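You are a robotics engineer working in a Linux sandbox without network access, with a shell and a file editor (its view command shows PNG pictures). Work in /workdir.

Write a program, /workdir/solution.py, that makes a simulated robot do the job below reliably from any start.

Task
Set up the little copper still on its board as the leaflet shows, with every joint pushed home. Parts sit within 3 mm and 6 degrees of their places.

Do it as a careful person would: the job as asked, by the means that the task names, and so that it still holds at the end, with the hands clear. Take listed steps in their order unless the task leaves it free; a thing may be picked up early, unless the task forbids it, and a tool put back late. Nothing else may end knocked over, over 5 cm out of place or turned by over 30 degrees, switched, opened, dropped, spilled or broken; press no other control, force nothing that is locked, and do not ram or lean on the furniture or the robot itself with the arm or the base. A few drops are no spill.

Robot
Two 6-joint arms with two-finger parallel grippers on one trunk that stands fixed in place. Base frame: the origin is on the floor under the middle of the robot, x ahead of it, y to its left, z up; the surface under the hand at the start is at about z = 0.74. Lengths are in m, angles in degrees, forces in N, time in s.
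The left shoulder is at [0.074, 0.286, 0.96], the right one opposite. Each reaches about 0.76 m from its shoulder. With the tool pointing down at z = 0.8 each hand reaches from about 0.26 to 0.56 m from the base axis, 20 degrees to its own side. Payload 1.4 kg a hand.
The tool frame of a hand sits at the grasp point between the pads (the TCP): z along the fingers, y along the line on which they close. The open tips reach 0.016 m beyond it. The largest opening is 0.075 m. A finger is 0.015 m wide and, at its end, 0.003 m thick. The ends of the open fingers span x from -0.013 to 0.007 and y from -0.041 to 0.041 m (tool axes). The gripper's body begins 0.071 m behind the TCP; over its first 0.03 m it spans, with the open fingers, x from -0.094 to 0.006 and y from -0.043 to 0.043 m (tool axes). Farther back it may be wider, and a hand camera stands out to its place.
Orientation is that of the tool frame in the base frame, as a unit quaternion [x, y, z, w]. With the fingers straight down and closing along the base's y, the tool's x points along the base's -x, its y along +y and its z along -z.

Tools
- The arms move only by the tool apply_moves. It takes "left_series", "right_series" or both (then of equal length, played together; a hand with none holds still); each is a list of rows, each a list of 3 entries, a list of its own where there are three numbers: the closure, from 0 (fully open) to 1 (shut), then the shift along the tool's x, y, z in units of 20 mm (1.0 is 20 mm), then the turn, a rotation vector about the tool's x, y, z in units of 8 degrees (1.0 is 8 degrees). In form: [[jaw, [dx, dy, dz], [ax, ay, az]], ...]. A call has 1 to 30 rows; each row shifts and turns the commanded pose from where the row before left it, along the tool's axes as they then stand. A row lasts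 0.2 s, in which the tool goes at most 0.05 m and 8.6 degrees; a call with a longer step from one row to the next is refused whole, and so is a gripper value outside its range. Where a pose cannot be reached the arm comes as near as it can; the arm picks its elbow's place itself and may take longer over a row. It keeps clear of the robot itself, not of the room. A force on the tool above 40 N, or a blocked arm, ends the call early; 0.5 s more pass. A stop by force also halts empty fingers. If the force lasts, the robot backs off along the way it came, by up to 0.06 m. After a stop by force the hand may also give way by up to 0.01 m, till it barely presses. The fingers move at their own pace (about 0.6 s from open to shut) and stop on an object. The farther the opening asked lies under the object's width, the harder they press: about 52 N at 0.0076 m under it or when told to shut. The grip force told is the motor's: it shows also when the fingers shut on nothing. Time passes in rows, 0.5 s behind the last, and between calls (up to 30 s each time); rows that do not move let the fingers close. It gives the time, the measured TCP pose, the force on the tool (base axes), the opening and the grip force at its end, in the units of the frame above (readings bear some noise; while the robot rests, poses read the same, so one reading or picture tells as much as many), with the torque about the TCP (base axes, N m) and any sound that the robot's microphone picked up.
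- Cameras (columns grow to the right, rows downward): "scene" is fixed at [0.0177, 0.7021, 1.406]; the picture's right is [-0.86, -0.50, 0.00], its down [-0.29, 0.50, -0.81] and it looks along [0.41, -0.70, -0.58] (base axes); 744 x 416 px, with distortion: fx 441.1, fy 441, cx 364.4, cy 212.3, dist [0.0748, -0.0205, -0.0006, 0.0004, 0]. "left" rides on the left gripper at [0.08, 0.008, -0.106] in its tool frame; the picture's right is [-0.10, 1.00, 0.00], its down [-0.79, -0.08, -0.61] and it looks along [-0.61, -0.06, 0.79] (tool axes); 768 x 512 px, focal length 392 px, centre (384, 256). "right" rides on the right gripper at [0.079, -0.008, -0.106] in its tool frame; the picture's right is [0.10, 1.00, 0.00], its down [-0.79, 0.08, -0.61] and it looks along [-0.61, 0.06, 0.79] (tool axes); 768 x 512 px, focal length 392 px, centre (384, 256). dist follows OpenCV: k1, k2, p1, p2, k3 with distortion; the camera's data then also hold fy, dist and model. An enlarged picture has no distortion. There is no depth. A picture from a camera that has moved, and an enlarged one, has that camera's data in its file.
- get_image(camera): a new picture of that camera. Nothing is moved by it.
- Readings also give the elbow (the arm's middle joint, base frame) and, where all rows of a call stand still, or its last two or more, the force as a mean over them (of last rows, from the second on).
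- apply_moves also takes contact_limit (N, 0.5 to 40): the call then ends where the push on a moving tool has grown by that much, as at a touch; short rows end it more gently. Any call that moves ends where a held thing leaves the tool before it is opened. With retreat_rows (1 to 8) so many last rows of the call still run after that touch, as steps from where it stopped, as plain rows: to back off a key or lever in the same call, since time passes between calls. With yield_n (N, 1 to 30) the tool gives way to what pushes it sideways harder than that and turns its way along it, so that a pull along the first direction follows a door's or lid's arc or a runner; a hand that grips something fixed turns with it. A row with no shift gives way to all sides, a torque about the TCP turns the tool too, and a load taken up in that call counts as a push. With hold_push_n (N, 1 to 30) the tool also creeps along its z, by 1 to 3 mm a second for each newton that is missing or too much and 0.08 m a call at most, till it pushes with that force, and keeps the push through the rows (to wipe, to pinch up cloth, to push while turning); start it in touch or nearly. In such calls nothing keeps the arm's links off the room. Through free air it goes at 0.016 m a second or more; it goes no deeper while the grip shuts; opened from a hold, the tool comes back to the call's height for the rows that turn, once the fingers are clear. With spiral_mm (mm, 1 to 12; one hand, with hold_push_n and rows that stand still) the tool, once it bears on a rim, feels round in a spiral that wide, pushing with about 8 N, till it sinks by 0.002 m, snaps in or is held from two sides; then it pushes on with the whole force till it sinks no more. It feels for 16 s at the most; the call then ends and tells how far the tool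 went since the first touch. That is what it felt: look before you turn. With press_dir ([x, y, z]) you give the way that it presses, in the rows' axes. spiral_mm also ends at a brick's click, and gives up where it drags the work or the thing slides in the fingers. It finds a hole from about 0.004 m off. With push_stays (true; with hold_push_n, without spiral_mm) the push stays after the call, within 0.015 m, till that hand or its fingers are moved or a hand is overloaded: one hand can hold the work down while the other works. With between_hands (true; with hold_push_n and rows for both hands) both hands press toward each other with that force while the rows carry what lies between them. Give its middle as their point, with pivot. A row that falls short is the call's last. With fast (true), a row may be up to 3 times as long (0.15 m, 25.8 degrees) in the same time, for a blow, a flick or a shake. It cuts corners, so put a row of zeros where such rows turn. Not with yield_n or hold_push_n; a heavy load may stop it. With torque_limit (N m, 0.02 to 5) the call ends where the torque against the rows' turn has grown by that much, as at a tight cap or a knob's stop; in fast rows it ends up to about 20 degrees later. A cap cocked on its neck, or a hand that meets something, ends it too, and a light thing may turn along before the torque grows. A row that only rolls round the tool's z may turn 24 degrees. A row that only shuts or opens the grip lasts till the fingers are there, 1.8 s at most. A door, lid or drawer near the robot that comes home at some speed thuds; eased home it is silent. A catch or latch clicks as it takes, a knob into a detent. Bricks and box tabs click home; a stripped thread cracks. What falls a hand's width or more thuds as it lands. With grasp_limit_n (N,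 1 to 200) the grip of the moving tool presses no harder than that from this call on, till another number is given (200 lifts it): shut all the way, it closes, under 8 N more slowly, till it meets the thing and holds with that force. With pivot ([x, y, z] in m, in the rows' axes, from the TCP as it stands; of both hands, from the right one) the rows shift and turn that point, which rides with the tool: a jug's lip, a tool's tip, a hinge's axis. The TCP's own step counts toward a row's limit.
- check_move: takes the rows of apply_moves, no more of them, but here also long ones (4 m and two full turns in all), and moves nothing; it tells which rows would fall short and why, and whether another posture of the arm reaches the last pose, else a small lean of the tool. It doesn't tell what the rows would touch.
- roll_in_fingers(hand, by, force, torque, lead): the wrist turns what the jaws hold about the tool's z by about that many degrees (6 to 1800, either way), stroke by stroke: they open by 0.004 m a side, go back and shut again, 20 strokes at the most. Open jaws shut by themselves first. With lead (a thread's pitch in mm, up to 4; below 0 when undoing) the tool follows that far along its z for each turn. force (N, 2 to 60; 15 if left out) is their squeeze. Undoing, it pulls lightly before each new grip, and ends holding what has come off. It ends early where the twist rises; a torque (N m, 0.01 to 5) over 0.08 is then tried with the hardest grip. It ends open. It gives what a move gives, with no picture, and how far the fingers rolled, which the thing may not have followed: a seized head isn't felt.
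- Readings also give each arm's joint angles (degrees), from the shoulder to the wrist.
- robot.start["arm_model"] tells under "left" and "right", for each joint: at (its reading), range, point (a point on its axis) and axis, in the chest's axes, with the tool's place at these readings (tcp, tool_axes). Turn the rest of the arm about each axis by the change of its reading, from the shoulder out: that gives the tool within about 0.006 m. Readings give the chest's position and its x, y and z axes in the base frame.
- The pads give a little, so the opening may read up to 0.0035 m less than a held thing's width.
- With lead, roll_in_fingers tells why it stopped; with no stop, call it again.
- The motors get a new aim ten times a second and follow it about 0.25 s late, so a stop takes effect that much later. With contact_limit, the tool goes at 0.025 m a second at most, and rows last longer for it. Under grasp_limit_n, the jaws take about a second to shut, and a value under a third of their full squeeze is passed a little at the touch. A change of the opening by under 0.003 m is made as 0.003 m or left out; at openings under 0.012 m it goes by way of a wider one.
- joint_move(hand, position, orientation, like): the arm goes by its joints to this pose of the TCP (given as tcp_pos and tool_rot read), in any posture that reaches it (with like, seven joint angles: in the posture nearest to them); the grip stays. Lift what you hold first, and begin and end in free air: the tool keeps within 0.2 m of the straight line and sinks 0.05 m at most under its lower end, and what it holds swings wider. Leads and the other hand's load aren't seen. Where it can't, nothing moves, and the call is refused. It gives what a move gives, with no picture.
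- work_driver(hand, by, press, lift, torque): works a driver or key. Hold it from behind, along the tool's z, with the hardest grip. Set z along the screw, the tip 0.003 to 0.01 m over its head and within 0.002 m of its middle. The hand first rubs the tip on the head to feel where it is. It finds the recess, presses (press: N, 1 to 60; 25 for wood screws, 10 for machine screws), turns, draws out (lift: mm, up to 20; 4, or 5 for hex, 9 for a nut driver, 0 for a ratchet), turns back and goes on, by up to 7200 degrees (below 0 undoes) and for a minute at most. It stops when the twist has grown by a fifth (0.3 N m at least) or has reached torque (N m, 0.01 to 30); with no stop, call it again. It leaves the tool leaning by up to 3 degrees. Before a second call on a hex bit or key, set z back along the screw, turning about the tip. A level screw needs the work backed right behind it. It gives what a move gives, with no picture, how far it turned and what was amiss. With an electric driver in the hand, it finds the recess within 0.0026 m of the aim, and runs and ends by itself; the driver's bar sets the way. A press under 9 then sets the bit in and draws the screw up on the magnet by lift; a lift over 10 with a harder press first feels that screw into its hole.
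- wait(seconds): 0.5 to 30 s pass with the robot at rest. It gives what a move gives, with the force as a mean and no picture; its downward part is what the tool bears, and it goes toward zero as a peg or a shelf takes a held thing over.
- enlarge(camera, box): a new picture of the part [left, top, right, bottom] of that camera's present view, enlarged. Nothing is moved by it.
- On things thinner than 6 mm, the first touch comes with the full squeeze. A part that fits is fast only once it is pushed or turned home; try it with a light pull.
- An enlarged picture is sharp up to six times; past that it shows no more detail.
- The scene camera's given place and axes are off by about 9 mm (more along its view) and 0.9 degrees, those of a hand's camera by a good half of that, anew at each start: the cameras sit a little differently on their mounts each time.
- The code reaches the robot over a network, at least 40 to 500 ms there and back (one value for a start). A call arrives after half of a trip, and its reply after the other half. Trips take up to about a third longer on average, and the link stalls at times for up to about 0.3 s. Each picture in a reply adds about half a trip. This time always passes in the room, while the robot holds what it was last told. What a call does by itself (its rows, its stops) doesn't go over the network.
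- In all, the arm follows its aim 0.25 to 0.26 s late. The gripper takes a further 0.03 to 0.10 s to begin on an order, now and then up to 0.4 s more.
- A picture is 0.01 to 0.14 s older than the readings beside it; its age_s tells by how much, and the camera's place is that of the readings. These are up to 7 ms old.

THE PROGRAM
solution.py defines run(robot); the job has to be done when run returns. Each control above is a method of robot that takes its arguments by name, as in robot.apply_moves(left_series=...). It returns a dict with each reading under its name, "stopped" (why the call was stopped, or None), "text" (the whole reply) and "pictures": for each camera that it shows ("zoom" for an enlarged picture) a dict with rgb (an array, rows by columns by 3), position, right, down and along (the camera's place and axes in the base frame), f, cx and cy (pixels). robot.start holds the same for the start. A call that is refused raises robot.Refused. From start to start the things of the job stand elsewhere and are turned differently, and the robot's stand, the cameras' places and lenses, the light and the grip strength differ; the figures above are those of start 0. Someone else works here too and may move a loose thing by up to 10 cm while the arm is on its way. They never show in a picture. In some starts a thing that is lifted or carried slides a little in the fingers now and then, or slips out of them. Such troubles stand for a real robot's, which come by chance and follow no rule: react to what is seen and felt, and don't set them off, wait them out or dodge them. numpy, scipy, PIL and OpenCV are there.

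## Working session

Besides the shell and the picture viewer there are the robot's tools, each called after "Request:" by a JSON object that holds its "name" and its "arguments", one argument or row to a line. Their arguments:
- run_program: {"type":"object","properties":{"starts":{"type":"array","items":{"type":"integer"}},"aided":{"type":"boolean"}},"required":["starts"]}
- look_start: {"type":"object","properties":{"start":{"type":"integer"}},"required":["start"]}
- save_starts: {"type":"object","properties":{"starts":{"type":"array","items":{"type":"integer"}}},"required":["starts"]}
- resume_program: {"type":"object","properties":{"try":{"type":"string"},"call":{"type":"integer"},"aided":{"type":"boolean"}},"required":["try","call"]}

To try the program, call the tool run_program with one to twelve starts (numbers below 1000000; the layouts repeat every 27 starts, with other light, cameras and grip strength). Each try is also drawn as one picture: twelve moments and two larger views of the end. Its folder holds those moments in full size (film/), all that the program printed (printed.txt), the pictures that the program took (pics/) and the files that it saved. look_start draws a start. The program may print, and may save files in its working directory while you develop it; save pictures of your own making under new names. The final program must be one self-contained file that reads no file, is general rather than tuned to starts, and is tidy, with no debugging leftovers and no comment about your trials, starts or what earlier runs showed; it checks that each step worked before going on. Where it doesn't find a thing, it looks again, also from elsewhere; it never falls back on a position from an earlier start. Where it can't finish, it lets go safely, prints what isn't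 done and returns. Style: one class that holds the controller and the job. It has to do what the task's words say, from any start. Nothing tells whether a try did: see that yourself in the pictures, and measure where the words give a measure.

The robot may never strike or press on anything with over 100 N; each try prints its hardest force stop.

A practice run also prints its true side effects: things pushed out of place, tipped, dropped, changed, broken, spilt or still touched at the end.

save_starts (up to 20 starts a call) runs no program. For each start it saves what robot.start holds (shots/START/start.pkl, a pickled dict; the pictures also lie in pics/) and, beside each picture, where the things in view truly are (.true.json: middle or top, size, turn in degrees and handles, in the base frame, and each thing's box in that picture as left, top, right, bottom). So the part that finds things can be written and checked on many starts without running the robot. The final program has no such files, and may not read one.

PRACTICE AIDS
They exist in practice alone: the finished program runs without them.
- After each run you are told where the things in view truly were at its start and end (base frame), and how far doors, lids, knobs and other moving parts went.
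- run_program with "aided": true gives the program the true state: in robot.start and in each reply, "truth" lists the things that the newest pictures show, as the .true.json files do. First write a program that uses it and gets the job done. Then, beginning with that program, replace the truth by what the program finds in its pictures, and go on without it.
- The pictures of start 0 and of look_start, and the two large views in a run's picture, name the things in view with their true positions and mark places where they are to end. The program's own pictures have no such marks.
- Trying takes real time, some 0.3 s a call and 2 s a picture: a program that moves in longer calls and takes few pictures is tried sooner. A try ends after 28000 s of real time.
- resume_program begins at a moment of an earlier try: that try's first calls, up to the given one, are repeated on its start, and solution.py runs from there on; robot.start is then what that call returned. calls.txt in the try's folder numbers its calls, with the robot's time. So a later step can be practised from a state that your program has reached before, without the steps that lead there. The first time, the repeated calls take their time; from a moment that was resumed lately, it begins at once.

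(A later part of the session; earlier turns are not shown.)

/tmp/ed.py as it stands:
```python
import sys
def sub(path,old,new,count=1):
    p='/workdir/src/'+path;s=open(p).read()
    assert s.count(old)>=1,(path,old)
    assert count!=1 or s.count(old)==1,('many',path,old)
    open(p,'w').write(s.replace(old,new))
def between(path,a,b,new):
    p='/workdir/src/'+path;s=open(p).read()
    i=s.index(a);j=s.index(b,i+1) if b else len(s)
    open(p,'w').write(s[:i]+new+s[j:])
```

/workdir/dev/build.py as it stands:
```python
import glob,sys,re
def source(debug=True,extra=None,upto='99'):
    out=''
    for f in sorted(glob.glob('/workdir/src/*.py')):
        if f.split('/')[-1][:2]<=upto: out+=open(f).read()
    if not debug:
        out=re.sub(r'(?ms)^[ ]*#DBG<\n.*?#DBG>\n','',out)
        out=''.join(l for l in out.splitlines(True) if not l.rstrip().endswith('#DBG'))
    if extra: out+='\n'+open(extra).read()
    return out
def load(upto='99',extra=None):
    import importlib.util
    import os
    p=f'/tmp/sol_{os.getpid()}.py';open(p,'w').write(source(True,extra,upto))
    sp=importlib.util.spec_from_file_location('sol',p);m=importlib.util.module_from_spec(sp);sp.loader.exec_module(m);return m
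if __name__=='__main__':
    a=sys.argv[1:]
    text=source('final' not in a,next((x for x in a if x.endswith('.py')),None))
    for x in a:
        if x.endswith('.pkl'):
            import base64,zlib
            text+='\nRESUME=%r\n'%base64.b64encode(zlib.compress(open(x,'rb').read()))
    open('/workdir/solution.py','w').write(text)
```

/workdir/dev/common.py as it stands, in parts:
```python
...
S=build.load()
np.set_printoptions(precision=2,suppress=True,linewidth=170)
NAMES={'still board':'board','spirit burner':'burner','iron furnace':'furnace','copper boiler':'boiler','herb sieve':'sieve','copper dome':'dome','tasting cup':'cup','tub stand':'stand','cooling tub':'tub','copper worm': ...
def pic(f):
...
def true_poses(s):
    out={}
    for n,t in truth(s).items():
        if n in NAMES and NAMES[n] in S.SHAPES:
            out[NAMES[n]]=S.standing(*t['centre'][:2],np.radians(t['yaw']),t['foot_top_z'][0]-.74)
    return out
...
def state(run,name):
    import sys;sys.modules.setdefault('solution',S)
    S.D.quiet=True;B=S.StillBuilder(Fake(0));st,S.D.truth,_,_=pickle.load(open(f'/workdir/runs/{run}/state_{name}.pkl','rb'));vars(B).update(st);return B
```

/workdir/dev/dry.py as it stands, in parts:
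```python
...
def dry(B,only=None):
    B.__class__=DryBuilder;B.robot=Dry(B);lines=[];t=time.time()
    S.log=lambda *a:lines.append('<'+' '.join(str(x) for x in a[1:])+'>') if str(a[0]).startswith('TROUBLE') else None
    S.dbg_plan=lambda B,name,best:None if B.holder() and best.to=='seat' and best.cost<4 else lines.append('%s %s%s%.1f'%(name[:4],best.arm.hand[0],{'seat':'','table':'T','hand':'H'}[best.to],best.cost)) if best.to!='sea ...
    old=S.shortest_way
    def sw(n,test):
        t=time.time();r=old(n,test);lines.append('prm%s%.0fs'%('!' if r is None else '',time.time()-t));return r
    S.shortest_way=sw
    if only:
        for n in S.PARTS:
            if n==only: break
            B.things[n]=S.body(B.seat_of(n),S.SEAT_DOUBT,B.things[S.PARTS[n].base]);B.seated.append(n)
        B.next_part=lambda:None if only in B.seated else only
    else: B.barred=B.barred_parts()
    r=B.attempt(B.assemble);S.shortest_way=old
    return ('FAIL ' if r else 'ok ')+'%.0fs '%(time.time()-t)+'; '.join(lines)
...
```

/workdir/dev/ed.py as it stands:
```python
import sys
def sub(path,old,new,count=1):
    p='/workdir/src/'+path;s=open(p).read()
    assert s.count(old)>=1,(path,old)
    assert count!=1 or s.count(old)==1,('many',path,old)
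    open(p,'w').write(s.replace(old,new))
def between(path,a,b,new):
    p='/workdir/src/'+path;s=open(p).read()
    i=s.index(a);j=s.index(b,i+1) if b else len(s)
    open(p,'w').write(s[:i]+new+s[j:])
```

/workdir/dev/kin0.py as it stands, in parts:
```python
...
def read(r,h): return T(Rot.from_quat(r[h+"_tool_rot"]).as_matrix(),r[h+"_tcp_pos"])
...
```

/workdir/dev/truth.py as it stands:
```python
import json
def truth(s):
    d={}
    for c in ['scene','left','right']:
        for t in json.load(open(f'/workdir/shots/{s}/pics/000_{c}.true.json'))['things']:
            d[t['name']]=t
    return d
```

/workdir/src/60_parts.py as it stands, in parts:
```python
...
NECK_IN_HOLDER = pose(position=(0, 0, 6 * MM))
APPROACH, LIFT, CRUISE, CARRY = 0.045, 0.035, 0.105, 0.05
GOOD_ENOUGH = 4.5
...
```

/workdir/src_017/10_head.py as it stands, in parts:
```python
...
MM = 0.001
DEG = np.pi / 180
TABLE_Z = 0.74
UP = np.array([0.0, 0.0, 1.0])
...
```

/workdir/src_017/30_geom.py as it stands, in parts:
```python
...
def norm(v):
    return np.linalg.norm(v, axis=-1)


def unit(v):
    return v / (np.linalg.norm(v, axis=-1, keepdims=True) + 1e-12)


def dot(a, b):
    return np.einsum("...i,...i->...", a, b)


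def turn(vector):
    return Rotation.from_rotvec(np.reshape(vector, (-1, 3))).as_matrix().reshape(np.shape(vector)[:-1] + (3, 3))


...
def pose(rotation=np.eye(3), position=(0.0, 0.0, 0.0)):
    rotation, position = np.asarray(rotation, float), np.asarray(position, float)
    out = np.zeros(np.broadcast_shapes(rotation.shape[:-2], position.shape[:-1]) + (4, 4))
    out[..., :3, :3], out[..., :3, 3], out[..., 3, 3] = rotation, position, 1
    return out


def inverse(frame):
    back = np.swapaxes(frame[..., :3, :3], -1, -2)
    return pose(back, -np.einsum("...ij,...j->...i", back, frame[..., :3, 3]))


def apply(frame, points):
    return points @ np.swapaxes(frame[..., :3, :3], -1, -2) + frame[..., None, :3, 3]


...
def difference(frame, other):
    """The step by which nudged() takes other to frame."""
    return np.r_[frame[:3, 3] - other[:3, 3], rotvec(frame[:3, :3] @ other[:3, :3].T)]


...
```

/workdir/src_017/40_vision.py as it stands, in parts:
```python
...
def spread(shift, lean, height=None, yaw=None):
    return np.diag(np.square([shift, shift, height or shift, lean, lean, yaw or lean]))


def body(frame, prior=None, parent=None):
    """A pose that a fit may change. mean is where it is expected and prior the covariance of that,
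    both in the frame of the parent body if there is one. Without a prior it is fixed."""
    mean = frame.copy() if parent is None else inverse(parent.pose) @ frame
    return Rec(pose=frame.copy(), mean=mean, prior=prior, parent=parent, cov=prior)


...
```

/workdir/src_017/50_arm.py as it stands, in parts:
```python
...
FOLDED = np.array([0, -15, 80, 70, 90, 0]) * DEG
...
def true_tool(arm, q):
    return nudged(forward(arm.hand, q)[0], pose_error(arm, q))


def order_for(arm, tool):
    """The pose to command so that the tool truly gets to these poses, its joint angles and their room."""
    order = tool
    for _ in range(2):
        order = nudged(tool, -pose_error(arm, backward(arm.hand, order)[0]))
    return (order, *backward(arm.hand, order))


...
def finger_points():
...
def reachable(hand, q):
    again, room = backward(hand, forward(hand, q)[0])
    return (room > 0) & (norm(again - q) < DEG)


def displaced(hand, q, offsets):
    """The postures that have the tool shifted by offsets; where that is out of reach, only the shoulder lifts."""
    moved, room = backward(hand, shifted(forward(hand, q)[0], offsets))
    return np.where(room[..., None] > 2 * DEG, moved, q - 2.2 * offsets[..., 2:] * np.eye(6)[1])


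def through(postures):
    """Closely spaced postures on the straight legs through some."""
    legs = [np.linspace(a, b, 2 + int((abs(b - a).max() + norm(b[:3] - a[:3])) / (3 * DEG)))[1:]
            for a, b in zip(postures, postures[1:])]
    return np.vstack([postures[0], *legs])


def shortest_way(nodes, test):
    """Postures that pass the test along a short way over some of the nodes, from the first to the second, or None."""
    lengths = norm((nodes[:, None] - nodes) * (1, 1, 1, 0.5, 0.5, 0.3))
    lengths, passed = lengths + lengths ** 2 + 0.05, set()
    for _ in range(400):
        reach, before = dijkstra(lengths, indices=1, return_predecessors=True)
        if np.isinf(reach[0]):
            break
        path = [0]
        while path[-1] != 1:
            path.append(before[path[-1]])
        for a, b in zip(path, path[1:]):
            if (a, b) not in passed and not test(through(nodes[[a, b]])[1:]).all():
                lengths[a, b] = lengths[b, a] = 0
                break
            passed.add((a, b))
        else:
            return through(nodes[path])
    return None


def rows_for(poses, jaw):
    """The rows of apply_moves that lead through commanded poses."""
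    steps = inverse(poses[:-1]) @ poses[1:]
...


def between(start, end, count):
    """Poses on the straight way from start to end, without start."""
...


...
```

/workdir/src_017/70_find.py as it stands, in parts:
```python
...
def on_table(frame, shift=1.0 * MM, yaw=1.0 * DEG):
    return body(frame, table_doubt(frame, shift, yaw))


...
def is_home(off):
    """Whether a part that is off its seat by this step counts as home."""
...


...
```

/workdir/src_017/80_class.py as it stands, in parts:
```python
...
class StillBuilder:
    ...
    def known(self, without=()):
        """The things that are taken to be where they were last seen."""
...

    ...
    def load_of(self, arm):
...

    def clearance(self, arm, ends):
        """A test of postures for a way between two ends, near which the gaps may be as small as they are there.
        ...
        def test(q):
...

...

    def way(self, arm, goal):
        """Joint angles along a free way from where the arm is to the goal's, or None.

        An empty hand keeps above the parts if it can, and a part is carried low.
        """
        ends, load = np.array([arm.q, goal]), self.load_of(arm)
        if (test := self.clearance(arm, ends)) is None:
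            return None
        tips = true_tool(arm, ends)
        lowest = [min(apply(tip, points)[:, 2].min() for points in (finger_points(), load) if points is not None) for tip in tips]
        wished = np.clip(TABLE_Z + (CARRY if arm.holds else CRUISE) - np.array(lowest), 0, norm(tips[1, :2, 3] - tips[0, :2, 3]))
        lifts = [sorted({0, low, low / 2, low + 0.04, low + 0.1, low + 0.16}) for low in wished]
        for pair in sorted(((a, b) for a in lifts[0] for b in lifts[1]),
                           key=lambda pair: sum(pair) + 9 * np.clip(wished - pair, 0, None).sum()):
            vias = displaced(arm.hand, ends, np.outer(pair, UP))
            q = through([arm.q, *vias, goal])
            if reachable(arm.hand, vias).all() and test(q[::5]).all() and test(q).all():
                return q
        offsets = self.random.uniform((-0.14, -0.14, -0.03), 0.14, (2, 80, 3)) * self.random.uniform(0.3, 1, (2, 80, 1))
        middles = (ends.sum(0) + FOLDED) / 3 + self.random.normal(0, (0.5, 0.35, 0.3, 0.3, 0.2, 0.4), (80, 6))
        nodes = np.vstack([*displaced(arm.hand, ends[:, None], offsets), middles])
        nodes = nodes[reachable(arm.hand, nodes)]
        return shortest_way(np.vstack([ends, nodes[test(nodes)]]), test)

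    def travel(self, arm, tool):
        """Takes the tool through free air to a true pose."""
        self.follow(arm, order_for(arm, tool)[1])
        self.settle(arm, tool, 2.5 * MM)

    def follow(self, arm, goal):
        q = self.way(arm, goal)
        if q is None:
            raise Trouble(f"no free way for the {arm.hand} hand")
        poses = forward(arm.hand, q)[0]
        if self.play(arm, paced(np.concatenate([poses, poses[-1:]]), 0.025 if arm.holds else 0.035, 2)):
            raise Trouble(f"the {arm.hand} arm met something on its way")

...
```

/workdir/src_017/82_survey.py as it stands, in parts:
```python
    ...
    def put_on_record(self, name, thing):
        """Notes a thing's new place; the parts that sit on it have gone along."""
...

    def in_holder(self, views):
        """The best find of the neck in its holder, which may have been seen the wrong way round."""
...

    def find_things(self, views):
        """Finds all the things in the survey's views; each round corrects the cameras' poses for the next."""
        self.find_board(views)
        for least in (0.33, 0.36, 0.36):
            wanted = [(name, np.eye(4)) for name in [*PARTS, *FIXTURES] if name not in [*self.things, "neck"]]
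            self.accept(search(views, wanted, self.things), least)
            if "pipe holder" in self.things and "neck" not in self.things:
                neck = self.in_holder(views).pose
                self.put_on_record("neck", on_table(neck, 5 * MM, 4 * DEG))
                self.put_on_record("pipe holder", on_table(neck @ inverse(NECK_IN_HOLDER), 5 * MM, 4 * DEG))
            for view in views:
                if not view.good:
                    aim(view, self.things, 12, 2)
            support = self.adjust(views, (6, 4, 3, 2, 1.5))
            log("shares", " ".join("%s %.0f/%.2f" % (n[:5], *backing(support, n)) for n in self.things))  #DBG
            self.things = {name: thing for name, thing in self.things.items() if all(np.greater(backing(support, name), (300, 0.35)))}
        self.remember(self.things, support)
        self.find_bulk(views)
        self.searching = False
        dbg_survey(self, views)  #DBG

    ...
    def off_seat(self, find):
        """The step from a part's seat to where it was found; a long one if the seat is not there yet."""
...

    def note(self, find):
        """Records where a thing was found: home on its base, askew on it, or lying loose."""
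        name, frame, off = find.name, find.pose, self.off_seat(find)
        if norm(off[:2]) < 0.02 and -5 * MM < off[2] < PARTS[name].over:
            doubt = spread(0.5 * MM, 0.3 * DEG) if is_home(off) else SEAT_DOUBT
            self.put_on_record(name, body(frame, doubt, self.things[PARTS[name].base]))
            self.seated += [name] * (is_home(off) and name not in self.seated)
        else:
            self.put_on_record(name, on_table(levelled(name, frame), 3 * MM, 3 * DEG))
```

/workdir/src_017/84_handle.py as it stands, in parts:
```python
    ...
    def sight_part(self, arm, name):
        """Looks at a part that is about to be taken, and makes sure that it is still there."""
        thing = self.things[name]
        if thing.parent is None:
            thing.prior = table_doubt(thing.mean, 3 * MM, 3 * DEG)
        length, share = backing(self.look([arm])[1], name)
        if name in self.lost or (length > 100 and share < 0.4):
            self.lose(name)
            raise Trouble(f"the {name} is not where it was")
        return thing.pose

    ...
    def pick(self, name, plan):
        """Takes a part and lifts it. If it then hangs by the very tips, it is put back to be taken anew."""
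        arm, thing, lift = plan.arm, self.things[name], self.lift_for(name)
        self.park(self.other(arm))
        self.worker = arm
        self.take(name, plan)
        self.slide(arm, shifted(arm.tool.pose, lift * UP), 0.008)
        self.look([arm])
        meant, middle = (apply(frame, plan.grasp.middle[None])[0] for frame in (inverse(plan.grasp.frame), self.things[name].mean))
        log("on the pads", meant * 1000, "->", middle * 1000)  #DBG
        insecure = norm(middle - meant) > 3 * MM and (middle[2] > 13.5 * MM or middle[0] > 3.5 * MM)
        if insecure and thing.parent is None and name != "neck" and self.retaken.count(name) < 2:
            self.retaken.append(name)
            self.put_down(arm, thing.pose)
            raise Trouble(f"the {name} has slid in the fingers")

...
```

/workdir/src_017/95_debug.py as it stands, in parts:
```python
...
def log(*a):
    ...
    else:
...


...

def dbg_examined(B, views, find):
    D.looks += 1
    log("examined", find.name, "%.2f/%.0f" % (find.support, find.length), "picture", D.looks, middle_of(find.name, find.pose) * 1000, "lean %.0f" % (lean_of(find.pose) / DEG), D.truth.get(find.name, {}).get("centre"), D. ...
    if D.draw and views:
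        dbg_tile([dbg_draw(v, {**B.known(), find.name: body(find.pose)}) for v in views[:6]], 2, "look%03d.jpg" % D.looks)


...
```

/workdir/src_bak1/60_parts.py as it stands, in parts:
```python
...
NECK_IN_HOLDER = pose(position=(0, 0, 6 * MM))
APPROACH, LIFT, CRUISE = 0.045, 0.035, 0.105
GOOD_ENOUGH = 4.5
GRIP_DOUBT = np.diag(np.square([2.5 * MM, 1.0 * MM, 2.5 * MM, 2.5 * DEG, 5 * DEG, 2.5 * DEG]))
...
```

```bash
cd /workdir/dev; cat > e_tmp.py <<'E'
from ed import *
between('50_arm.py','def shortest_way(nodes, test):','    for _ in range(400):','''def shortest_way(nodes, test, weights):
    """Postures that pass the test along a way over some of the nodes, from the first to the second, or None.

    The way is short, the more so near nodes of great weight.
    """
    lengths = norm((nodes[:, None] - nodes) * (1, 1, 1, 0.5, 0.5, 0.3))
    lengths, passed = (lengths + lengths ** 2 + 0.05) * (weights[:, None] + weights), set()
''')
between('80_class.py','    def way(self, arm, goal):','    def travel(self','''    def heights(self, arm, q):
        """How high over the table the fingers and their load hang in postures."""
        points = np.vstack([finger_points(), self.load_of(arm)]) if arm.holds else finger_points()
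        return apply(true_tool(arm, q), points)[..., 2].min(-1) - TABLE_Z

    def low_way(self, arm, ends, test):
        """A way on which the held part goes round things, upright and low, so that little happens if it falls."""
        tips, share = true_tool(arm, ends), self.random.uniform(size=(400, 1))
        axes = true_tool(arm, ends[0] + share * (ends[1] - ends[0]))[:, :3, :3]
        ups = unit(tips[0, 2, :3] + share * (tips[1, 2, :3] - tips[0, 2, :3]))
        axes = turn(np.cross(dot(axes, ups[:, None]), UP)) @ axes
        places = tips[0, :3, 3] + share * (tips[1, :3, 3] - tips[0, :3, 3]) + self.random.normal(0, 0.07, (len(share), 3))
        places[:, 2] = TABLE_Z + self.random.choice(CARRY, len(share)) - (axes[:, 2] @ self.load_of(arm).T).min(1)
        plumb = displaced(arm.hand, ends[:, None], np.outer(np.arange(-0.15, 0.16, 0.02), UP))
        nodes = free_nodes(arm.hand, ends, [order_for(arm, pose(axes, places))[1], *plumb], test)
        return shortest_way(nodes, test, np.square(self.heights(arm, nodes)))

    def raised_way(self, arm, ends, test):
        """A way up, across and down; if that can be done, it crosses above the parts."""
        tips = true_tool(arm, ends)
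        wished = np.clip(CRUISE - self.heights(arm, ends), 0, norm(tips[1, :2, 3] - tips[0, :2, 3]))
        lifts = [sorted({0, low, low / 2, low + 0.04, low + 0.1, low + 0.16}) for low in wished]
        for pair in sorted(((a, b) for a in lifts[0] for b in lifts[1]),
                           key=lambda pair: sum(pair) + 9 * np.clip(wished - pair, 0, None).sum()):
            vias = displaced(arm.hand, ends, np.outer(pair, UP))
            q = through([ends[0], *vias, ends[1]])
            if reachable(arm.hand, vias).all() and test(q[::5]).all() and test(q).all():
                return q
        return None

    def any_way(self, arm, ends, test):
        """A way over random postures near the ends and near the folded arm."""
        offsets = self.random.uniform((-0.14, -0.14, -0.03), 0.14, (2, 80, 3)) * self.random.uniform(0.3, 1, (2, 80, 1))
        middles = (ends.sum(0) + FOLDED) / 3 + self.random.normal(0, (0.5, 0.35, 0.3, 0.3, 0.2, 0.4), (80, 6))
        nodes = free_nodes(arm.hand, ends, [*displaced(arm.hand, ends[:, None], offsets), middles], test)
        return shortest_way(nodes, test, np.ones(len(nodes)))

    def way(self, arm, goal):
        """Joint angles along a free way from where the arm is to the goal's, or None."""
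        ends = np.array([arm.q, goal])
        if test := self.clearance(arm, ends):
            for planner in [self.low_way] * bool(arm.holds) + [self.raised_way, self.any_way]:
                if (q := planner(arm, ends, test)) is not None:
                    dbg_way(self, arm, planner, q)  #DBG
                    return q
        return None

''')
sub('50_arm.py','def shortest_way(','''def free_nodes(hand, ends, groups, test):
    """The two ends, and of the groups of postures those that can be reached and pass the test."""
    nodes = np.vstack(groups)
    nodes = nodes[reachable(hand, nodes)]
    return np.vstack([ends, nodes[test(nodes)]])


def shortest_way(''')
sub('60_parts.py','APPROACH, LIFT, CRUISE, CARRY = 0.045, 0.035, 0.105, 0.05','APPROACH, LIFT, CRUISE = 0.045, 0.035, 0.105\nCARRY = (0.03, 0.03, 0.03, 0.04, 0.05, 0.065, 0.08, 0.1, 0.13, 0.17)')
sub('95_debug.py','def dbg_examined(','''def dbg_way(B, arm, planner, q):
    if arm.holds:
        h = B.heights(arm, q) * 1000
        log("way", arm.holds, planner.__name__, len(q), "heights", h[np.linspace(0, len(q) - 1, 9).astype(int)].astype(int))


def dbg_examined(''')
E
python3 e_tmp.py; python3 - <<'E'
import re
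s=open('dry.py').read()
s=s.replace("""    old=S.shortest_way
    def sw(n,test):
        t=time.time();r=old(n,test);lines.append('prm%s%.0fs'%('!' if r is None else '',time.time()-t));return r
""","""    old=S.shortest_way
    def sw(*a):
        t=time.time();r=old(*a)
        if r is None or time.time()-t>2.5: lines.append('prm%s%.0fs'%('!' if r is None else '',time.time()-t))
        return r
    if 'v' in sys.argv: S.dbg_way=lambda B,arm,p,q:arm.holds and print(arm.holds,p.__name__,len(q),(B.heights(arm,q)*1000)[np.linspace(0,len(q)-1,9).astype(int)].astype(int))
""")
open('dry.py','w').write(s)
E
python3 dry.py v 6 12
```

```text
cup raised_way 65 [ 35 105 106 107 107 107 106 105  53]
burner low_way 66 [35 27 30 30 30 31 39 47 53]
stand low_way 74 [35 29 29 29 30 30 47 81 83]
furnace low_way 39 [35 32 30 29 38 50 66 71 76]
tub low_way 28 [ 35  25  27  37  58  79 100 103 106]
boiler low_way 30 [35 25 28 29 50 90 98 96 94]
worm low_way 73 [ 35  28  30  30  30  43 107 169 174]
sieve low_way 65 [ 35  28  30  30  30  30  85 145 161]
dome low_way 49 [ 35  26  28  30  30  49 106 161 176]
neck low_way 78 [ 41  32  30  30  30  30  75 147 192]
thermometer low_way 74 [ 35  59  56  45  34  29 110 189 252]
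6 ok 97s prm!9s; prm5s; ther r4.8; prm6s
cup raised_way 66 [ 35  97 110 114 115 114 111 106  53]
burner raised_way 70 [ 35 162 184 171 156 141 126 110  53]
stand low_way 28 [35 26 27 29 33 38 69 81 83]
furnace low_way 31 [35 25 27 29 40 55 67 71 76]
tub low_way 23 [ 35  25  27  30  65  88 101 103 106]
boiler low_way 40 [35 25 27 28 37 73 99 97 94]
worm low_way 36 [ 35  37  39  57  79 120 169 171 174]
sieve low_way 58 [ 35  27  30  30  30  51  98 161 161]
dome low_way 81 [ 35  28  30  30  30  41  84 170 176]
neck raised_way 67 [ 41  82 115 140 170 201 171 133  96]
neck low_way 98 [ 96  38  29  28  28  27  29 109 192]
thermometer low_way 66 [ 35  27  30  30  30  74 150 203 252]
12 ok 92s prm!7s; burn l3.3; prm!8s; prm4s; prm7s; neck rH6.4; neck rH6.0; prm!9s
```

```bash
cd /workdir/dev; cat > e_tmp.py <<'E'
from ed import *
between('50_arm.py','def shortest_way(nodes, test, weights):','def rows_for(','''def shortest_way(nodes, test, weights):
    """Postures that pass the test along a way over some of the nodes, from the first to the second, or None.

    The way is short, the more so near nodes of great weight. Legs that run near a failed posture are tried later.
    """
    scale = (1, 1, 1, 0.5, 0.5, 0.3)
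    lengths, passed = norm((nodes[:, None] - nodes) * scale), np.eye(len(nodes), dtype=bool)
    costs = (lengths + lengths ** 2 + 0.05) * (weights[:, None] + weights)
    for _ in range(300):
        reach, before = dijkstra(costs, indices=1, return_predecessors=True)
        if np.isinf(reach[0]):
            break
        path = [0]
        while path[-1] != 1:
            path.append(before[path[-1]])
        for a, b in zip(path, path[1:]):
            leg = through(nodes[[a, b]])[1:]
            if not passed[a, b] and len(failed := leg[~test(leg)]):
                away = norm((nodes - failed[len(failed) // 2]) * scale)
                costs[((away[:, None] + away - lengths) * lengths < 0.008) & ~passed] *= 1.5
                costs[a, b] = costs[b, a] = 0
                break
            passed[a, b] = passed[b, a] = True
        else:
            return through(nodes[path])
    return None


''')
E
python3 e_tmp.py; python3 dry.py v 6 12
```

```text
cup low_way 115 [35 29 38 48 30 30 30 40 53]
burner low_way 72 [35 27 30 30 30 30 44 46 53]
stand low_way 82 [35 22 24 29 29 27 35 81 83]
furnace low_way 39 [35 33 29 30 45 59 76 78 76]
tub low_way 32 [ 35  25  27  29  53  99 102 104 106]
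boiler low_way 25 [35 29 41 56 75 93 98 96 94]
worm low_way 65 [ 35  27  30  30  30  63 122 170 174]
sieve low_way 66 [ 35  28  30  30  30  29  85 143 161]
dome low_way 49 [ 35  26  28  30  30  49 106 161 176]
neck low_way 76 [ 41  38  33  30  30  30  84 147 192]
thermometer low_way 81 [ 35  57  95  59  29  29 113 198 252]
6 ok 69s ther r4.8
cup low_way 103 [35 37 60 30 30 30 30 33 53]
burner low_way 87 [35 27 29 50 93 82 79 61 53]
stand low_way 31 [35 26 28 29 35 38 63 80 83]
furnace low_way 52 [35 26 29 36 43 50 80 58 76]
tub low_way 23 [ 35  25  27  30  65  88 101 103 106]
boiler low_way 38 [ 35  25  27  29  50  79  99 124  94]
worm low_way 35 [ 35  59  88 121 141 153 165 177 174]
sieve low_way 58 [ 35  27  30  30  30  51  98 161 161]
dome low_way 81 [ 35  28  30  30  30  41  84 170 176]
neck low_way 79 [41 40 37 30 46 64 54 52 96]
neck low_way 95 [ 96  36  29  26  23  27  29 119 192]
thermometer low_way 72 [ 35  27  30  30  29  81 138 214 252]
12 ok 65s prm3s; burn l3.3; prm3s; neck rH6.4; neck rH6.0; prm4s
```

```bash
cd /workdir/dev; cat > e_tmp.py <<'E'
from ed import *
sub('80_class.py','0.025 if arm.holds else 0.035, 2)','0.02 if arm.holds else 0.035, 2)')
sub('80_class.py','''        self.follow(arm, order_for(arm, tool)[1])
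''','''        self.follow(arm, order_for(arm, tool)[1])
        log("sag", arm.holds, difference(arm.reading, arm.command) * np.repeat((1000, 1 / DEG), 3))  #DBG
''')
E
python3 e_tmp.py; W=230 ./l.sh 017_start11 neck | head -24; grep -n "shares\|missing" ../runs/017_start11/log.txt | cut -c1-330
```

```text
[652 959s] ===== neck (resume at call 652)
[652 959s] plan neck right hand cost 9.22 grasp [-22. 0. 49.37] w 12 pad [-3. -0. 9.] tilt 0 q [-11. 63. 48. 68. 89. -23.] -> [7. -14. 126. 51. 78. 71.] goal [0.31 -0.16 0.9 ] lean 20
[657 992s] look 84 ['right'] pipe:423/0.96 neck:596/0.38
[657 992s] right surprise [1.14 -0.88 -0.87] [-0.07 -0.18 0.05] F [-5.6 0.6 -0.5] w 27.7
[657 992s] TROUBLE advance the neck is not where it was
[661 998s] look 85 ['right'] boar:161/0.99 pipe:505/0.98
[661 998s] right surprise [0.09 0.54 -0.43] [0.2 0.02 0.18] F [2.5 -0.6 0.4] w 0.0
[664 1003s] look 86 ['right'] bloc:263/0.97 pipe:681/0.79
[664 1003s] right surprise [0.01 0.06 -0.04] [0.07 0.02 0.03] F [0.8 -0.5 -0.7] w 0.0
[667 1007s] look 87 ['right'] bloc:28/0.85 pipe:642/0.89
[667 1007s] right surprise [-0.09 -1.06 -0.3 ] [0.04 0.09 -0.06] F [-3.1 -0.8 -0.2] w 0.0
[667 1007s] on seat neck len 0 0.00@0.0 0.00@3.5 0.00@7.0 0.00@10.5 0.00@14.0 [0. 0. 0. 0. 0. 0.]
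[667 1007s] finds 0.69(0) 0.64(0) 0.44(100) 0.41(113) 0.40(92) 0.36(95) 0.34(85) 0.33(91) 0.32(85) 0.31(100) 0.30(90) 0.30(88)
[671 1016s] look 88 ['right'] bloc:273/0.93 pipe:2004/0.48
[671 1016s] right surprise [0.31 1.02 -0.43] [-0.19 0.08 0.2 ] F [-4.8 2.1 -0.7] w 0.0
[675 1021s] look 89 ['right'] pipe:1535/0.92
[675 1021s] right surprise [0.01 -0.03 -0.09] [0.23 0.07 0.04] F [2.8 -0.6 0.7] w 0.0
[679 1025s] look 90 ['right'] pipe:1474/0.77
[679 1025s] right surprise [-0.29 -1.22 -0.24] [0.04 0.13 -0.14] F [2.3 -1.4 -0.5] w 0.0
[679 1025s] examined neck 0.49/4335 picture 91 [496.22 -409.21 780.05] lean 2 [0.49 -0.41 0.78] 0
[679 1025s] finds 0.49(2) 0.43(6) 0.35(4) 0.34(2) 0.30(1) 0.29(0) 0.28(82) 0.27(84) 0.26(83) 0.23(88) 0.22(87) 0.21(86)
[682 1037s] look 92 ['right'] boar:215/0.96 pipe:601/0.87 furn:23/0.60
[682 1037s] right surprise [0.21 0.42 0.06] [-0.03 0.01 0.06] F [-2.4 1.4 -0.6] w 0.0
[682 1037s] on seat neck len 0 0.00@0.0 0.00@3.5 0.00@7.0 0.00@10.5 0.00@14.0 [0. 0. 0. 0. 0. 0.]
4:[50 95s] shares board 15248/0.80 stand 4775/0.91 block 993/0.89 therm 704/0.60 pipe  3138/0.93 burne 1873/0.76 furna 5372/0.75 boile 7363/0.68 tub 6526/0.77 worm 1460/0.62 cup 2093/0.79 sieve 2390/0.70 dome 3896/0.72 neck 3007/0.46
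6:[50 95s] shares board 15256/0.80 stand 4776/0.91 block 995/0.89 therm 705/0.59 pipe  3124/0.93 burne 1874/0.76 furna 5389/0.75 boile 7337/0.68 tub 6531/0.77 worm 1459/0.62 cup 2092/0.79 sieve 2380/0.67 dome 3900/0.73 neck 3011/0.46
8:[50 95s] shares board 15257/0.80 stand 4776/0.91 block 995/0.89 therm 705/0.59 pipe  3124/0.93 burne 1874/0.76 furna 5396/0.75 boile 7328/0.69 tub 6523/0.76 worm 1459/0.62 cup 2093/0.79 sieve 2381/0.66 dome 3896/0.72 neck 3011/0.46
12:[50 95s] missing [] lost set()
```

View /workdir/runs/017_start11/look091.jpg

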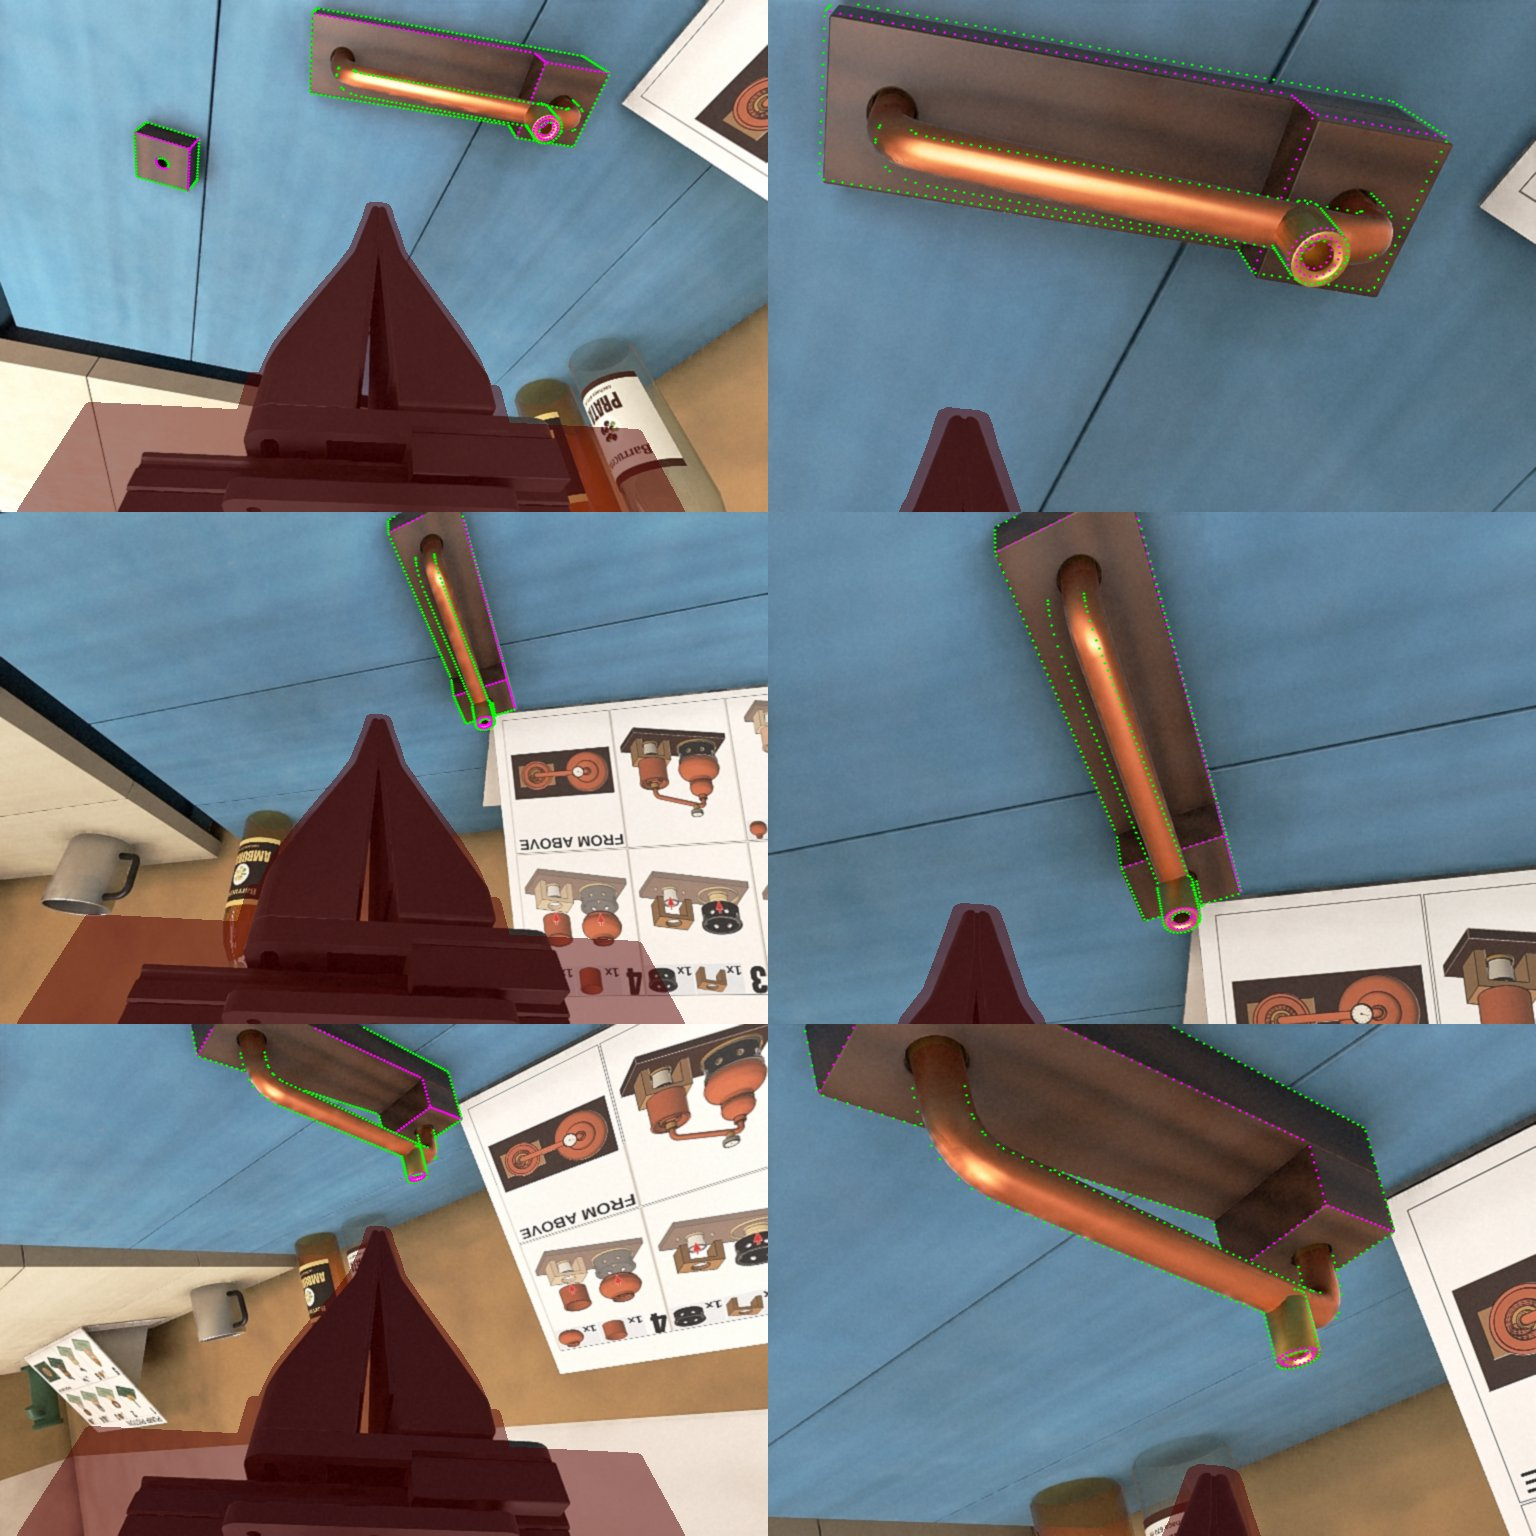

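```bash
cd /workdir/runs; for d in 01[4-7]*; do echo $d $(grep "shares" $d/log.txt | tail -1 | grep -o "neck [0-9/.]*") $(grep -E "look" $d/log.txt | awk '/pipe/&&/neck/' | grep -o "neck:[0-9/.]*" | tail -8 | tr '\n' ' '); done
```

```text
014_start0 neck 2285/0.64 neck:2317/0.76 neck:2973/0.79 neck:2175/0.84 neck:2182/0.84 neck:2285/0.85 neck:1288/0.84 neck:1204/0.82 neck:1939/0.75
014_start12 neck 3187/0.56 neck:650/0.82 neck:546/0.88 neck:685/0.84 neck:348/0.87 neck:349/0.87 neck:352/0.87 neck:355/0.87 neck:356/0.89
014_start17 neck 1719/0.67 neck:754/0.82 neck:847/0.88 neck:727/0.92 neck:2324/0.87 neck:2318/0.86 neck:2087/0.87 neck:984/0.79 neck:1134/0.83
014_start2 neck 2721/0.68 neck:226/0.64 neck:226/0.57 neck:226/0.57 neck:226/0.58 neck:226/0.62 neck:226/0.64 neck:226/0.68 neck:226/0.74
014_start7 neck 2329/0.61 neck:350/0.77 neck:150/0.77 neck:483/0.78 neck:547/0.90 neck:42/0.47 neck:284/0.87 neck:636/0.86 neck:316/0.58
014_start8 neck 3256/0.60 neck:529/0.56 neck:351/0.76 neck:476/0.68 neck:264/0.68 neck:101/0.72 neck:251/0.89 neck:551/0.83 neck:465/0.65
015_start11 neck 3000/0.46 neck:380/0.76 neck:367/0.70 neck:367/0.75 neck:368/0.75 neck:375/0.72 neck:375/0.72 neck:380/0.56 neck:755/0.13
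015_start12 neck 3191/0.54 neck:397/0.78 neck:401/0.81 neck:396/0.81 neck:400/0.79 neck:401/0.79 neck:401/0.81 neck:233/0.85 neck:146/0.86
015_start16 neck 3024/0.65 neck:327/0.60 neck:344/0.57 neck:133/0.68 neck:105/0.50 neck:255/0.64 neck:263/0.40 neck:235/0.71 neck:326/0.22
015_start2 neck 2723/0.66 neck:60/0.51 neck:151/0.70 neck:58/0.80 neck:93/0.74 neck:132/0.56 neck:491/0.88 neck:457/0.84 neck:255/0.94
015_start7 neck 2349/0.64 neck:3199/0.80 neck:1279/0.80 neck:1325/0.80 neck:1289/0.77 neck:1174/0.79 neck:964/0.78 neck:1117/0.81 neck:2062/0.76
015_start8 neck 3186/0.61 neck:442/0.93 neck:442/0.91 neck:376/0.62 neck:396/0.69 neck:245/0.68 neck:2159/0.67 neck:2295/0.70 neck:2336/0.12
016_start2
017_start11 neck 3011/0.46 neck:2991/0.84 neck:1901/0.79 neck:1947/0.77 neck:1930/0.82 neck:1686/0.73 neck:1001/0.74 neck:746/0.77 neck:2168/0.76
017_start12 neck 3173/0.58 neck:576/0.83 neck:693/0.85 neck:430/0.78 neck:430/0.84 neck:430/0.80 neck:430/0.81 neck:229/0.86 neck:239/0.87
017_start16 neck 3053/0.68 neck:2014/0.67 neck:1305/0.68 neck:2829/0.72 neck:2532/0.88 neck:2209/0.86 neck:1343/0.87 neck:1352/0.84 neck:2253/0.72
017_start19 neck 2701/0.70 neck:1612/0.69 neck:2218/0.77 neck:1930/0.81 neck:1930/0.83 neck:1642/0.79 neck:921/0.77 neck:956/0.69 neck:1588/0.77
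017_start2 neck 2738/0.68 neck:1969/0.73 neck:1952/0.74 neck:1611/0.80 neck:1748/0.78 neck:1571/0.82 neck:1234/0.80 neck:1124/0.76 neck:1979/0.73
017_start6 neck 3374/0.74 neck:663/0.59 neck:536/0.82 neck:419/0.86 neck:385/0.84 neck:455/0.65 neck:330/0.70 neck:328/0.66 neck:625/0.80grep: 016_start2/log.txt: No such file or directory
grep: 016_start2/log.txt: No such file or directory
```

```bash
cd /workdir/dev; python3 - <<'E'
from common import *
for s in (0,1,2,11):
    T=truth(s)
    for n in ('thermometer','thermometer holder','swan neck','pipe holder'):
        if n in T: print(s,n,T[n]['centre'],T[n]['foot_top_z'],T[n]['yaw'])
for run in ('017_start11','017_start2','017_start16'):
    B=state(run,'neck');t=B.things
    print(run,t['thermometer'].pose[:3,3]*1000,t['thermometer'].mean[:3,3]*1000,t['block'].pose[:3,3]*1000,S.difference(t['neck'].pose,t['pipe holder'].pose)*np.repeat((1000,57.3),3))
E
grep -n "NECK_IN_HOLDER\|\"block\"\|pipe holder" ../src/[5-8]*.py | cut -c1-170
```

```text
0 thermometer [0.274, -0.452, 0.752] [0.74, 0.764] 17.0
0 thermometer holder [0.33, -0.475, 0.749] [0.74, 0.758] -90.0
0 swan neck [0.428, -0.369, 0.782] [0.746, 0.819] 178.0
0 pipe holder [0.429, -0.369, 0.759] [0.74, 0.779] 178.0
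1 thermometer [0.548, -0.539, 0.752] [0.74, 0.764] -169.0
1 thermometer holder [0.33, -0.475, 0.749] [0.74, 0.758] -90.0
1 swan neck [0.335, -0.386, 0.782] [0.746, 0.819] 169.0
1 pipe holder [0.336, -0.386, 0.759] [0.74, 0.779] 169.0
2 thermometer [0.206, -0.407, 0.752] [0.74, 0.764] -35.0
2 thermometer holder [0.28, -0.475, 0.749] [0.74, 0.758] -90.0
2 swan neck [0.5, -0.411, 0.782] [0.746, 0.819] 146.0
2 pipe holder [0.501, -0.412, 0.759] [0.74, 0.779] 146.0
11 thermometer [0.265, -0.333, 0.752] [0.74, 0.764] 25.0
11 thermometer holder [0.33, -0.525, 0.749] [0.74, 0.758] -90.0
11 swan neck [0.495, -0.405, 0.782] [0.746, 0.819] -169.0
11 pipe holder [0.495, -0.405, 0.759] [0.74, 0.779] -169.0
017_start11 [ 262.49 -334.86  740.02] [ 262.49 -334.86  740.01] [ 326.96 -526.92  740.54] [ 0.46 -0.85  6.08  0.    0.01  0.16]
017_start2 [ 209.25 -411.33  740.08] [ 209.25 -411.33  740.07] [ 284.22 -478.98  739.87] [ 0.29 -0.08  6.01 -0.01 -0.02 -0.16]
017_start16 [ 503.44 -345.08  739.95] [ 503.44 -345.08  739.95] [ 427.44 -426.21  740.26] [-0.06  0.11  6.2  -0.   -0.03 -0.  ]
../src/60_parts.py:42:FIXTURES = ["board", "pipe holder", "block"]
../src/60_parts.py:43:SYMMETRY = {"board": 1, "pipe holder": 1, "leaflet": 1, "neck": 1, "stand": 2, "block": 4}
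../src/60_parts.py:44:NECK_IN_HOLDER = pose(position=(0, 0, 6 * MM))
../src/82_survey.py:96:        places = self.things["pipe holder"].pose @ pose(rot(2, (0, np.pi))) @ NECK_IN_HOLDER
../src/82_survey.py:105:            if "pipe holder" in self.things and "neck" not in self.things:
../src/82_survey.py:108:                self.put_on_record("pipe holder", on_table(neck @ inverse(NECK_IN_HOLDER), 5 * MM, 4 * DEG))
../src/82_survey.py:193:        others = [(name, thing.pose) for name, thing in known.items() if name != "pipe holder"]
../src/82_survey.py:206:        if name == "neck" and "pipe holder" in known:
```

```bash
cd /workdir/dev; cat > e_tmp.py <<'E'
from ed import *
sub('82_survey.py','''                neck = self.in_holder(views).pose
                self.put_on_record("neck", on_table(neck, 5 * MM, 4 * DEG))
                self.put_on_record("pipe holder", on_table(neck @ inverse(NECK_IN_HOLDER), 5 * MM, 4 * DEG))
''','''                self.things["pipe holder"] = on_table(self.in_holder(views).pose @ inverse(NECK_IN_HOLDER), 5 * MM, 4 * DEG)
                self.put_in_holder()
''')
sub('82_survey.py','''    def find_things(self, views):''','''    def put_in_holder(self):
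        holder = self.things["pipe holder"]
        self.put_on_record("neck", body(holder.pose @ NECK_IN_HOLDER, spread(0.4 * MM, 0.4 * DEG), holder))

    def find_things(self, views):''')
sub('82_survey.py','''        """Records where a thing was found: home on its base, askew on it, or lying loose."""
        name, frame, off = find.name, find.pose, self.off_seat(find)
''','''        """Records where a thing was found: home on its base, askew on it, in its holder or lying loose."""
        name, frame, off, holder = find.name, find.pose, self.off_seat(find), self.known().get("pipe holder")
''')
sub('82_survey.py','''            self.seated += [name] * (is_home(off) and name not in self.seated)
        else:''','''            self.seated += [name] * (is_home(off) and name not in self.seated)
        elif name == "neck" and holder and is_home(difference(frame, holder.pose @ NECK_IN_HOLDER) / 2.5):
            self.put_in_holder()
        else:''')
sub('84_handle.py','(length > 100 and share < 0.4):','(length > 100 and share < (0.4 if thing.parent is None else 0.25)):')
sub('84_handle.py','thing.parent is None and name != "neck" and self.retaken','thing.parent is None and self.retaken')
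E
python3 e_tmp.py; python3 dry.py 0 1 2 3 4 5 7 8 9 10 > /tmp/d1.txt 2>&1 & python3 dry.py 11 13 14 15 16 17 18 19 > /tmp/d2.txt 2>&1; wait; cat /tmp/d1.txt /tmp/d2.txt | cut -c1-200
```

```text
0 ok 59s 
1 ok 42s prm3s
2 ok 59s prm3s; neck rH7.3; neck rH6.7; prm!8s
3 ok 42s 
4 ok 49s prm4s; prm3s
5 ok 47s 
7 ok 44s prm3s
8 ok 46s 
9 ok 51s prm!9s; neck l3.2
10 ok 45s prm5s; prm3s; neck r3.7
11 ok 79s prm3s; neck rH9.5; neck rH8.6; prm4s; prm5s
13 ok 50s prm5s; prm3s
14 ok 45s prm3s
15 ok 38s 
16 ok 59s stan rT5.8; stan rT4.7; neck rH6.7; neck rH6.1
17 ok 55s prm3s; prm5s; neck r5.2; prm5s
18 ok 46s prm4s; prm3s
19 ok 53s neck r7.7; neck r4.6; prm4s
```

```bash
cd /workdir; python3 dev/build.py; rm -rf src_018; cp -r src src_018; df -h /workdir | tail -1; du -sh runs
```

```text
/dev/vda        252G  6.4G   75G   8% /
4.8G	runs
```

Request:
{"name": "run_program", "arguments": {
  "starts": [6,12,1,3,4,5,9,10,13,14,15,18],
  "aided": true
}}

```text
start 6: the simulator could not run this start; take another

start 12: the simulator could not run this start; take another

start 1: the simulator could not run this start; take another

start 3: the simulator could not run this start; take another

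start 4: the simulator could not run this start; take another

start 5: the program did not end by itself; ended at 92 s after 50 calls; force stops 0; side effects: none; picture: runs/018_start5/film.png
truly, at the start (base frame, m): still board middle [0.43, -0.038, 0.754], turned -75.0 degrees; spirit burner middle [0.216, -0.014, 0.758], turned -88.0 degrees; iron furnace middle [0.297, 0.289, 0.766], turned 166.0 degrees; copper boiler middle [0.417, 0.506, 0.778], turned -78.0 degrees; herb sieve middle [0.399, 0.179, 0.756], turned 20.0 degrees; copper dome middle [0.435, 0.329, 0.77], turned 55.0 degrees; tasting cup middle [0.374, -0.519, 0.761], turned 75.0 degrees; tub stand middle [0.238, -0.297, 0.772], turned -97.0 degrees; cooling tub middle [0.404, -0.244, 0.778], turned 101.0 degrees; copper worm middle [0.292, -0.488, 0.781], turned 160.0 degrees; swan neck middle [0.44, -0.373, 0.782], turned 162.0 degrees; thermometer middle [0.205, -0.197, 0.752], turned 62.0 degrees; thermometer holder middle [0.28, -0.425, 0.749], turned -90.0 degrees; pipe holder middle [0.441, -0.373, 0.759], turned 162.0 degrees
truly, at the end (base frame, m): still board middle [0.43, -0.038, 0.754], turned -75.0 degrees; spirit burner middle [0.216, -0.014, 0.758], turned -88.0 degrees; iron furnace middle [0.297, 0.289, 0.766], turned 166.0 degrees; copper boiler middle [0.417, 0.506, 0.778], turned -78.0 degrees; herb sieve middle [0.399, 0.179, 0.756], turned 20.0 degrees; copper dome middle [0.435, 0.329, 0.77], turned 55.0 degrees; tub stand middle [0.238, -0.297, 0.772], turned -97.0 degrees; cooling tub middle [0.404, -0.244, 0.778], turned 101.0 degrees; copper worm middle [0.292, -0.488, 0.781], turned 160.0 degrees; swan neck middle [0.44, -0.373, 0.782],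 turned 162.0 degrees; thermometer middle [0.205, -0.197, 0.752], turned 62.0 degrees; thermometer holder middle [0.28, -0.425, 0.749], turned -90.0 degrees; pipe holder middle [0.441, -0.373, 0.759], turned 162.0 degrees

start 9: the simulator could not run this start; take another

start 10: the simulator could not run this start; take another

start 13: the simulator could not run this start; take another

start 14: the simulator could not run this start; take another

start 15: the program did not end by itself; ended at 89 s after 50 calls; force stops 0; side effects: none; picture: runs/018_start15/film.png
truly, at the start (base frame, m): still board middle [0.475, 0.03, 0.754], turned -90.0 degrees; spirit burner middle [0.501, 0.444, 0.758], turned -22.0 degrees; iron furnace middle [0.396, 0.305, 0.766], turned -14.0 degrees; copper boiler middle [0.556, 0.231, 0.778], turned 180.0 degrees; herb sieve middle [0.37, 0.455, 0.756], turned -171.0 degrees; copper dome middle [0.523, 0.538, 0.77], turned 0.0 degrees; tasting cup middle [0.316, -0.25, 0.761], turned -102.0 degrees; tub stand middle [0.315, 0.15, 0.772], turned -96.0 degrees; cooling tub middle [0.607, -0.075, 0.778], turned 164.0 degrees; copper worm middle [0.478, -0.344, 0.781], turned 39.0 degrees; swan neck middle [0.462, -0.253, 0.782], turned -171.0 degrees; thermometer middle [0.333, -0.052, 0.752], turned -136.0 degrees; pipe holder middle [0.463, -0.253, 0.759], turned -171.0 degrees; thermometer holder middle [0.38, -0.375, 0.749], turned -90.0 degrees
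truly, at the end (base frame, m): still board middle [0.475, 0.03, 0.754], turned -90.0 degrees; spirit burner middle [0.501, 0.444, 0.758], turned -22.0 degrees; iron furnace middle [0.396, 0.305, 0.766], turned -14.0 degrees; copper boiler middle [0.556, 0.231, 0.778], turned 180.0 degrees; herb sieve middle [0.37, 0.455, 0.756], turned -171.0 degrees; copper dome middle [0.523, 0.538, 0.77], turned 0.0 degrees; tasting cup middle [0.316, -0.25, 0.761], turned -102.0 degrees; tub stand middle [0.315, 0.15, 0.772], turned -96.0 degrees; cooling tub middle [0.607, -0.075, 0.778], turned 164.0 degrees; copper worm middle [0.478, -0.344, 0.781], turned 39.0 degrees; swan neck middle [0.462, -0.253, 0.782], turned -171.0 degrees; thermometer middle [0.333, -0.052, 0.752], turned -136.0 degrees; thermometer holder middle [0.38, -0.375, 0.749], turned -90.0 degrees; pipe holder middle [0.463, -0.253, 0.759], turned -171.0 degrees

start 18: the simulator could not run this start; take another
```

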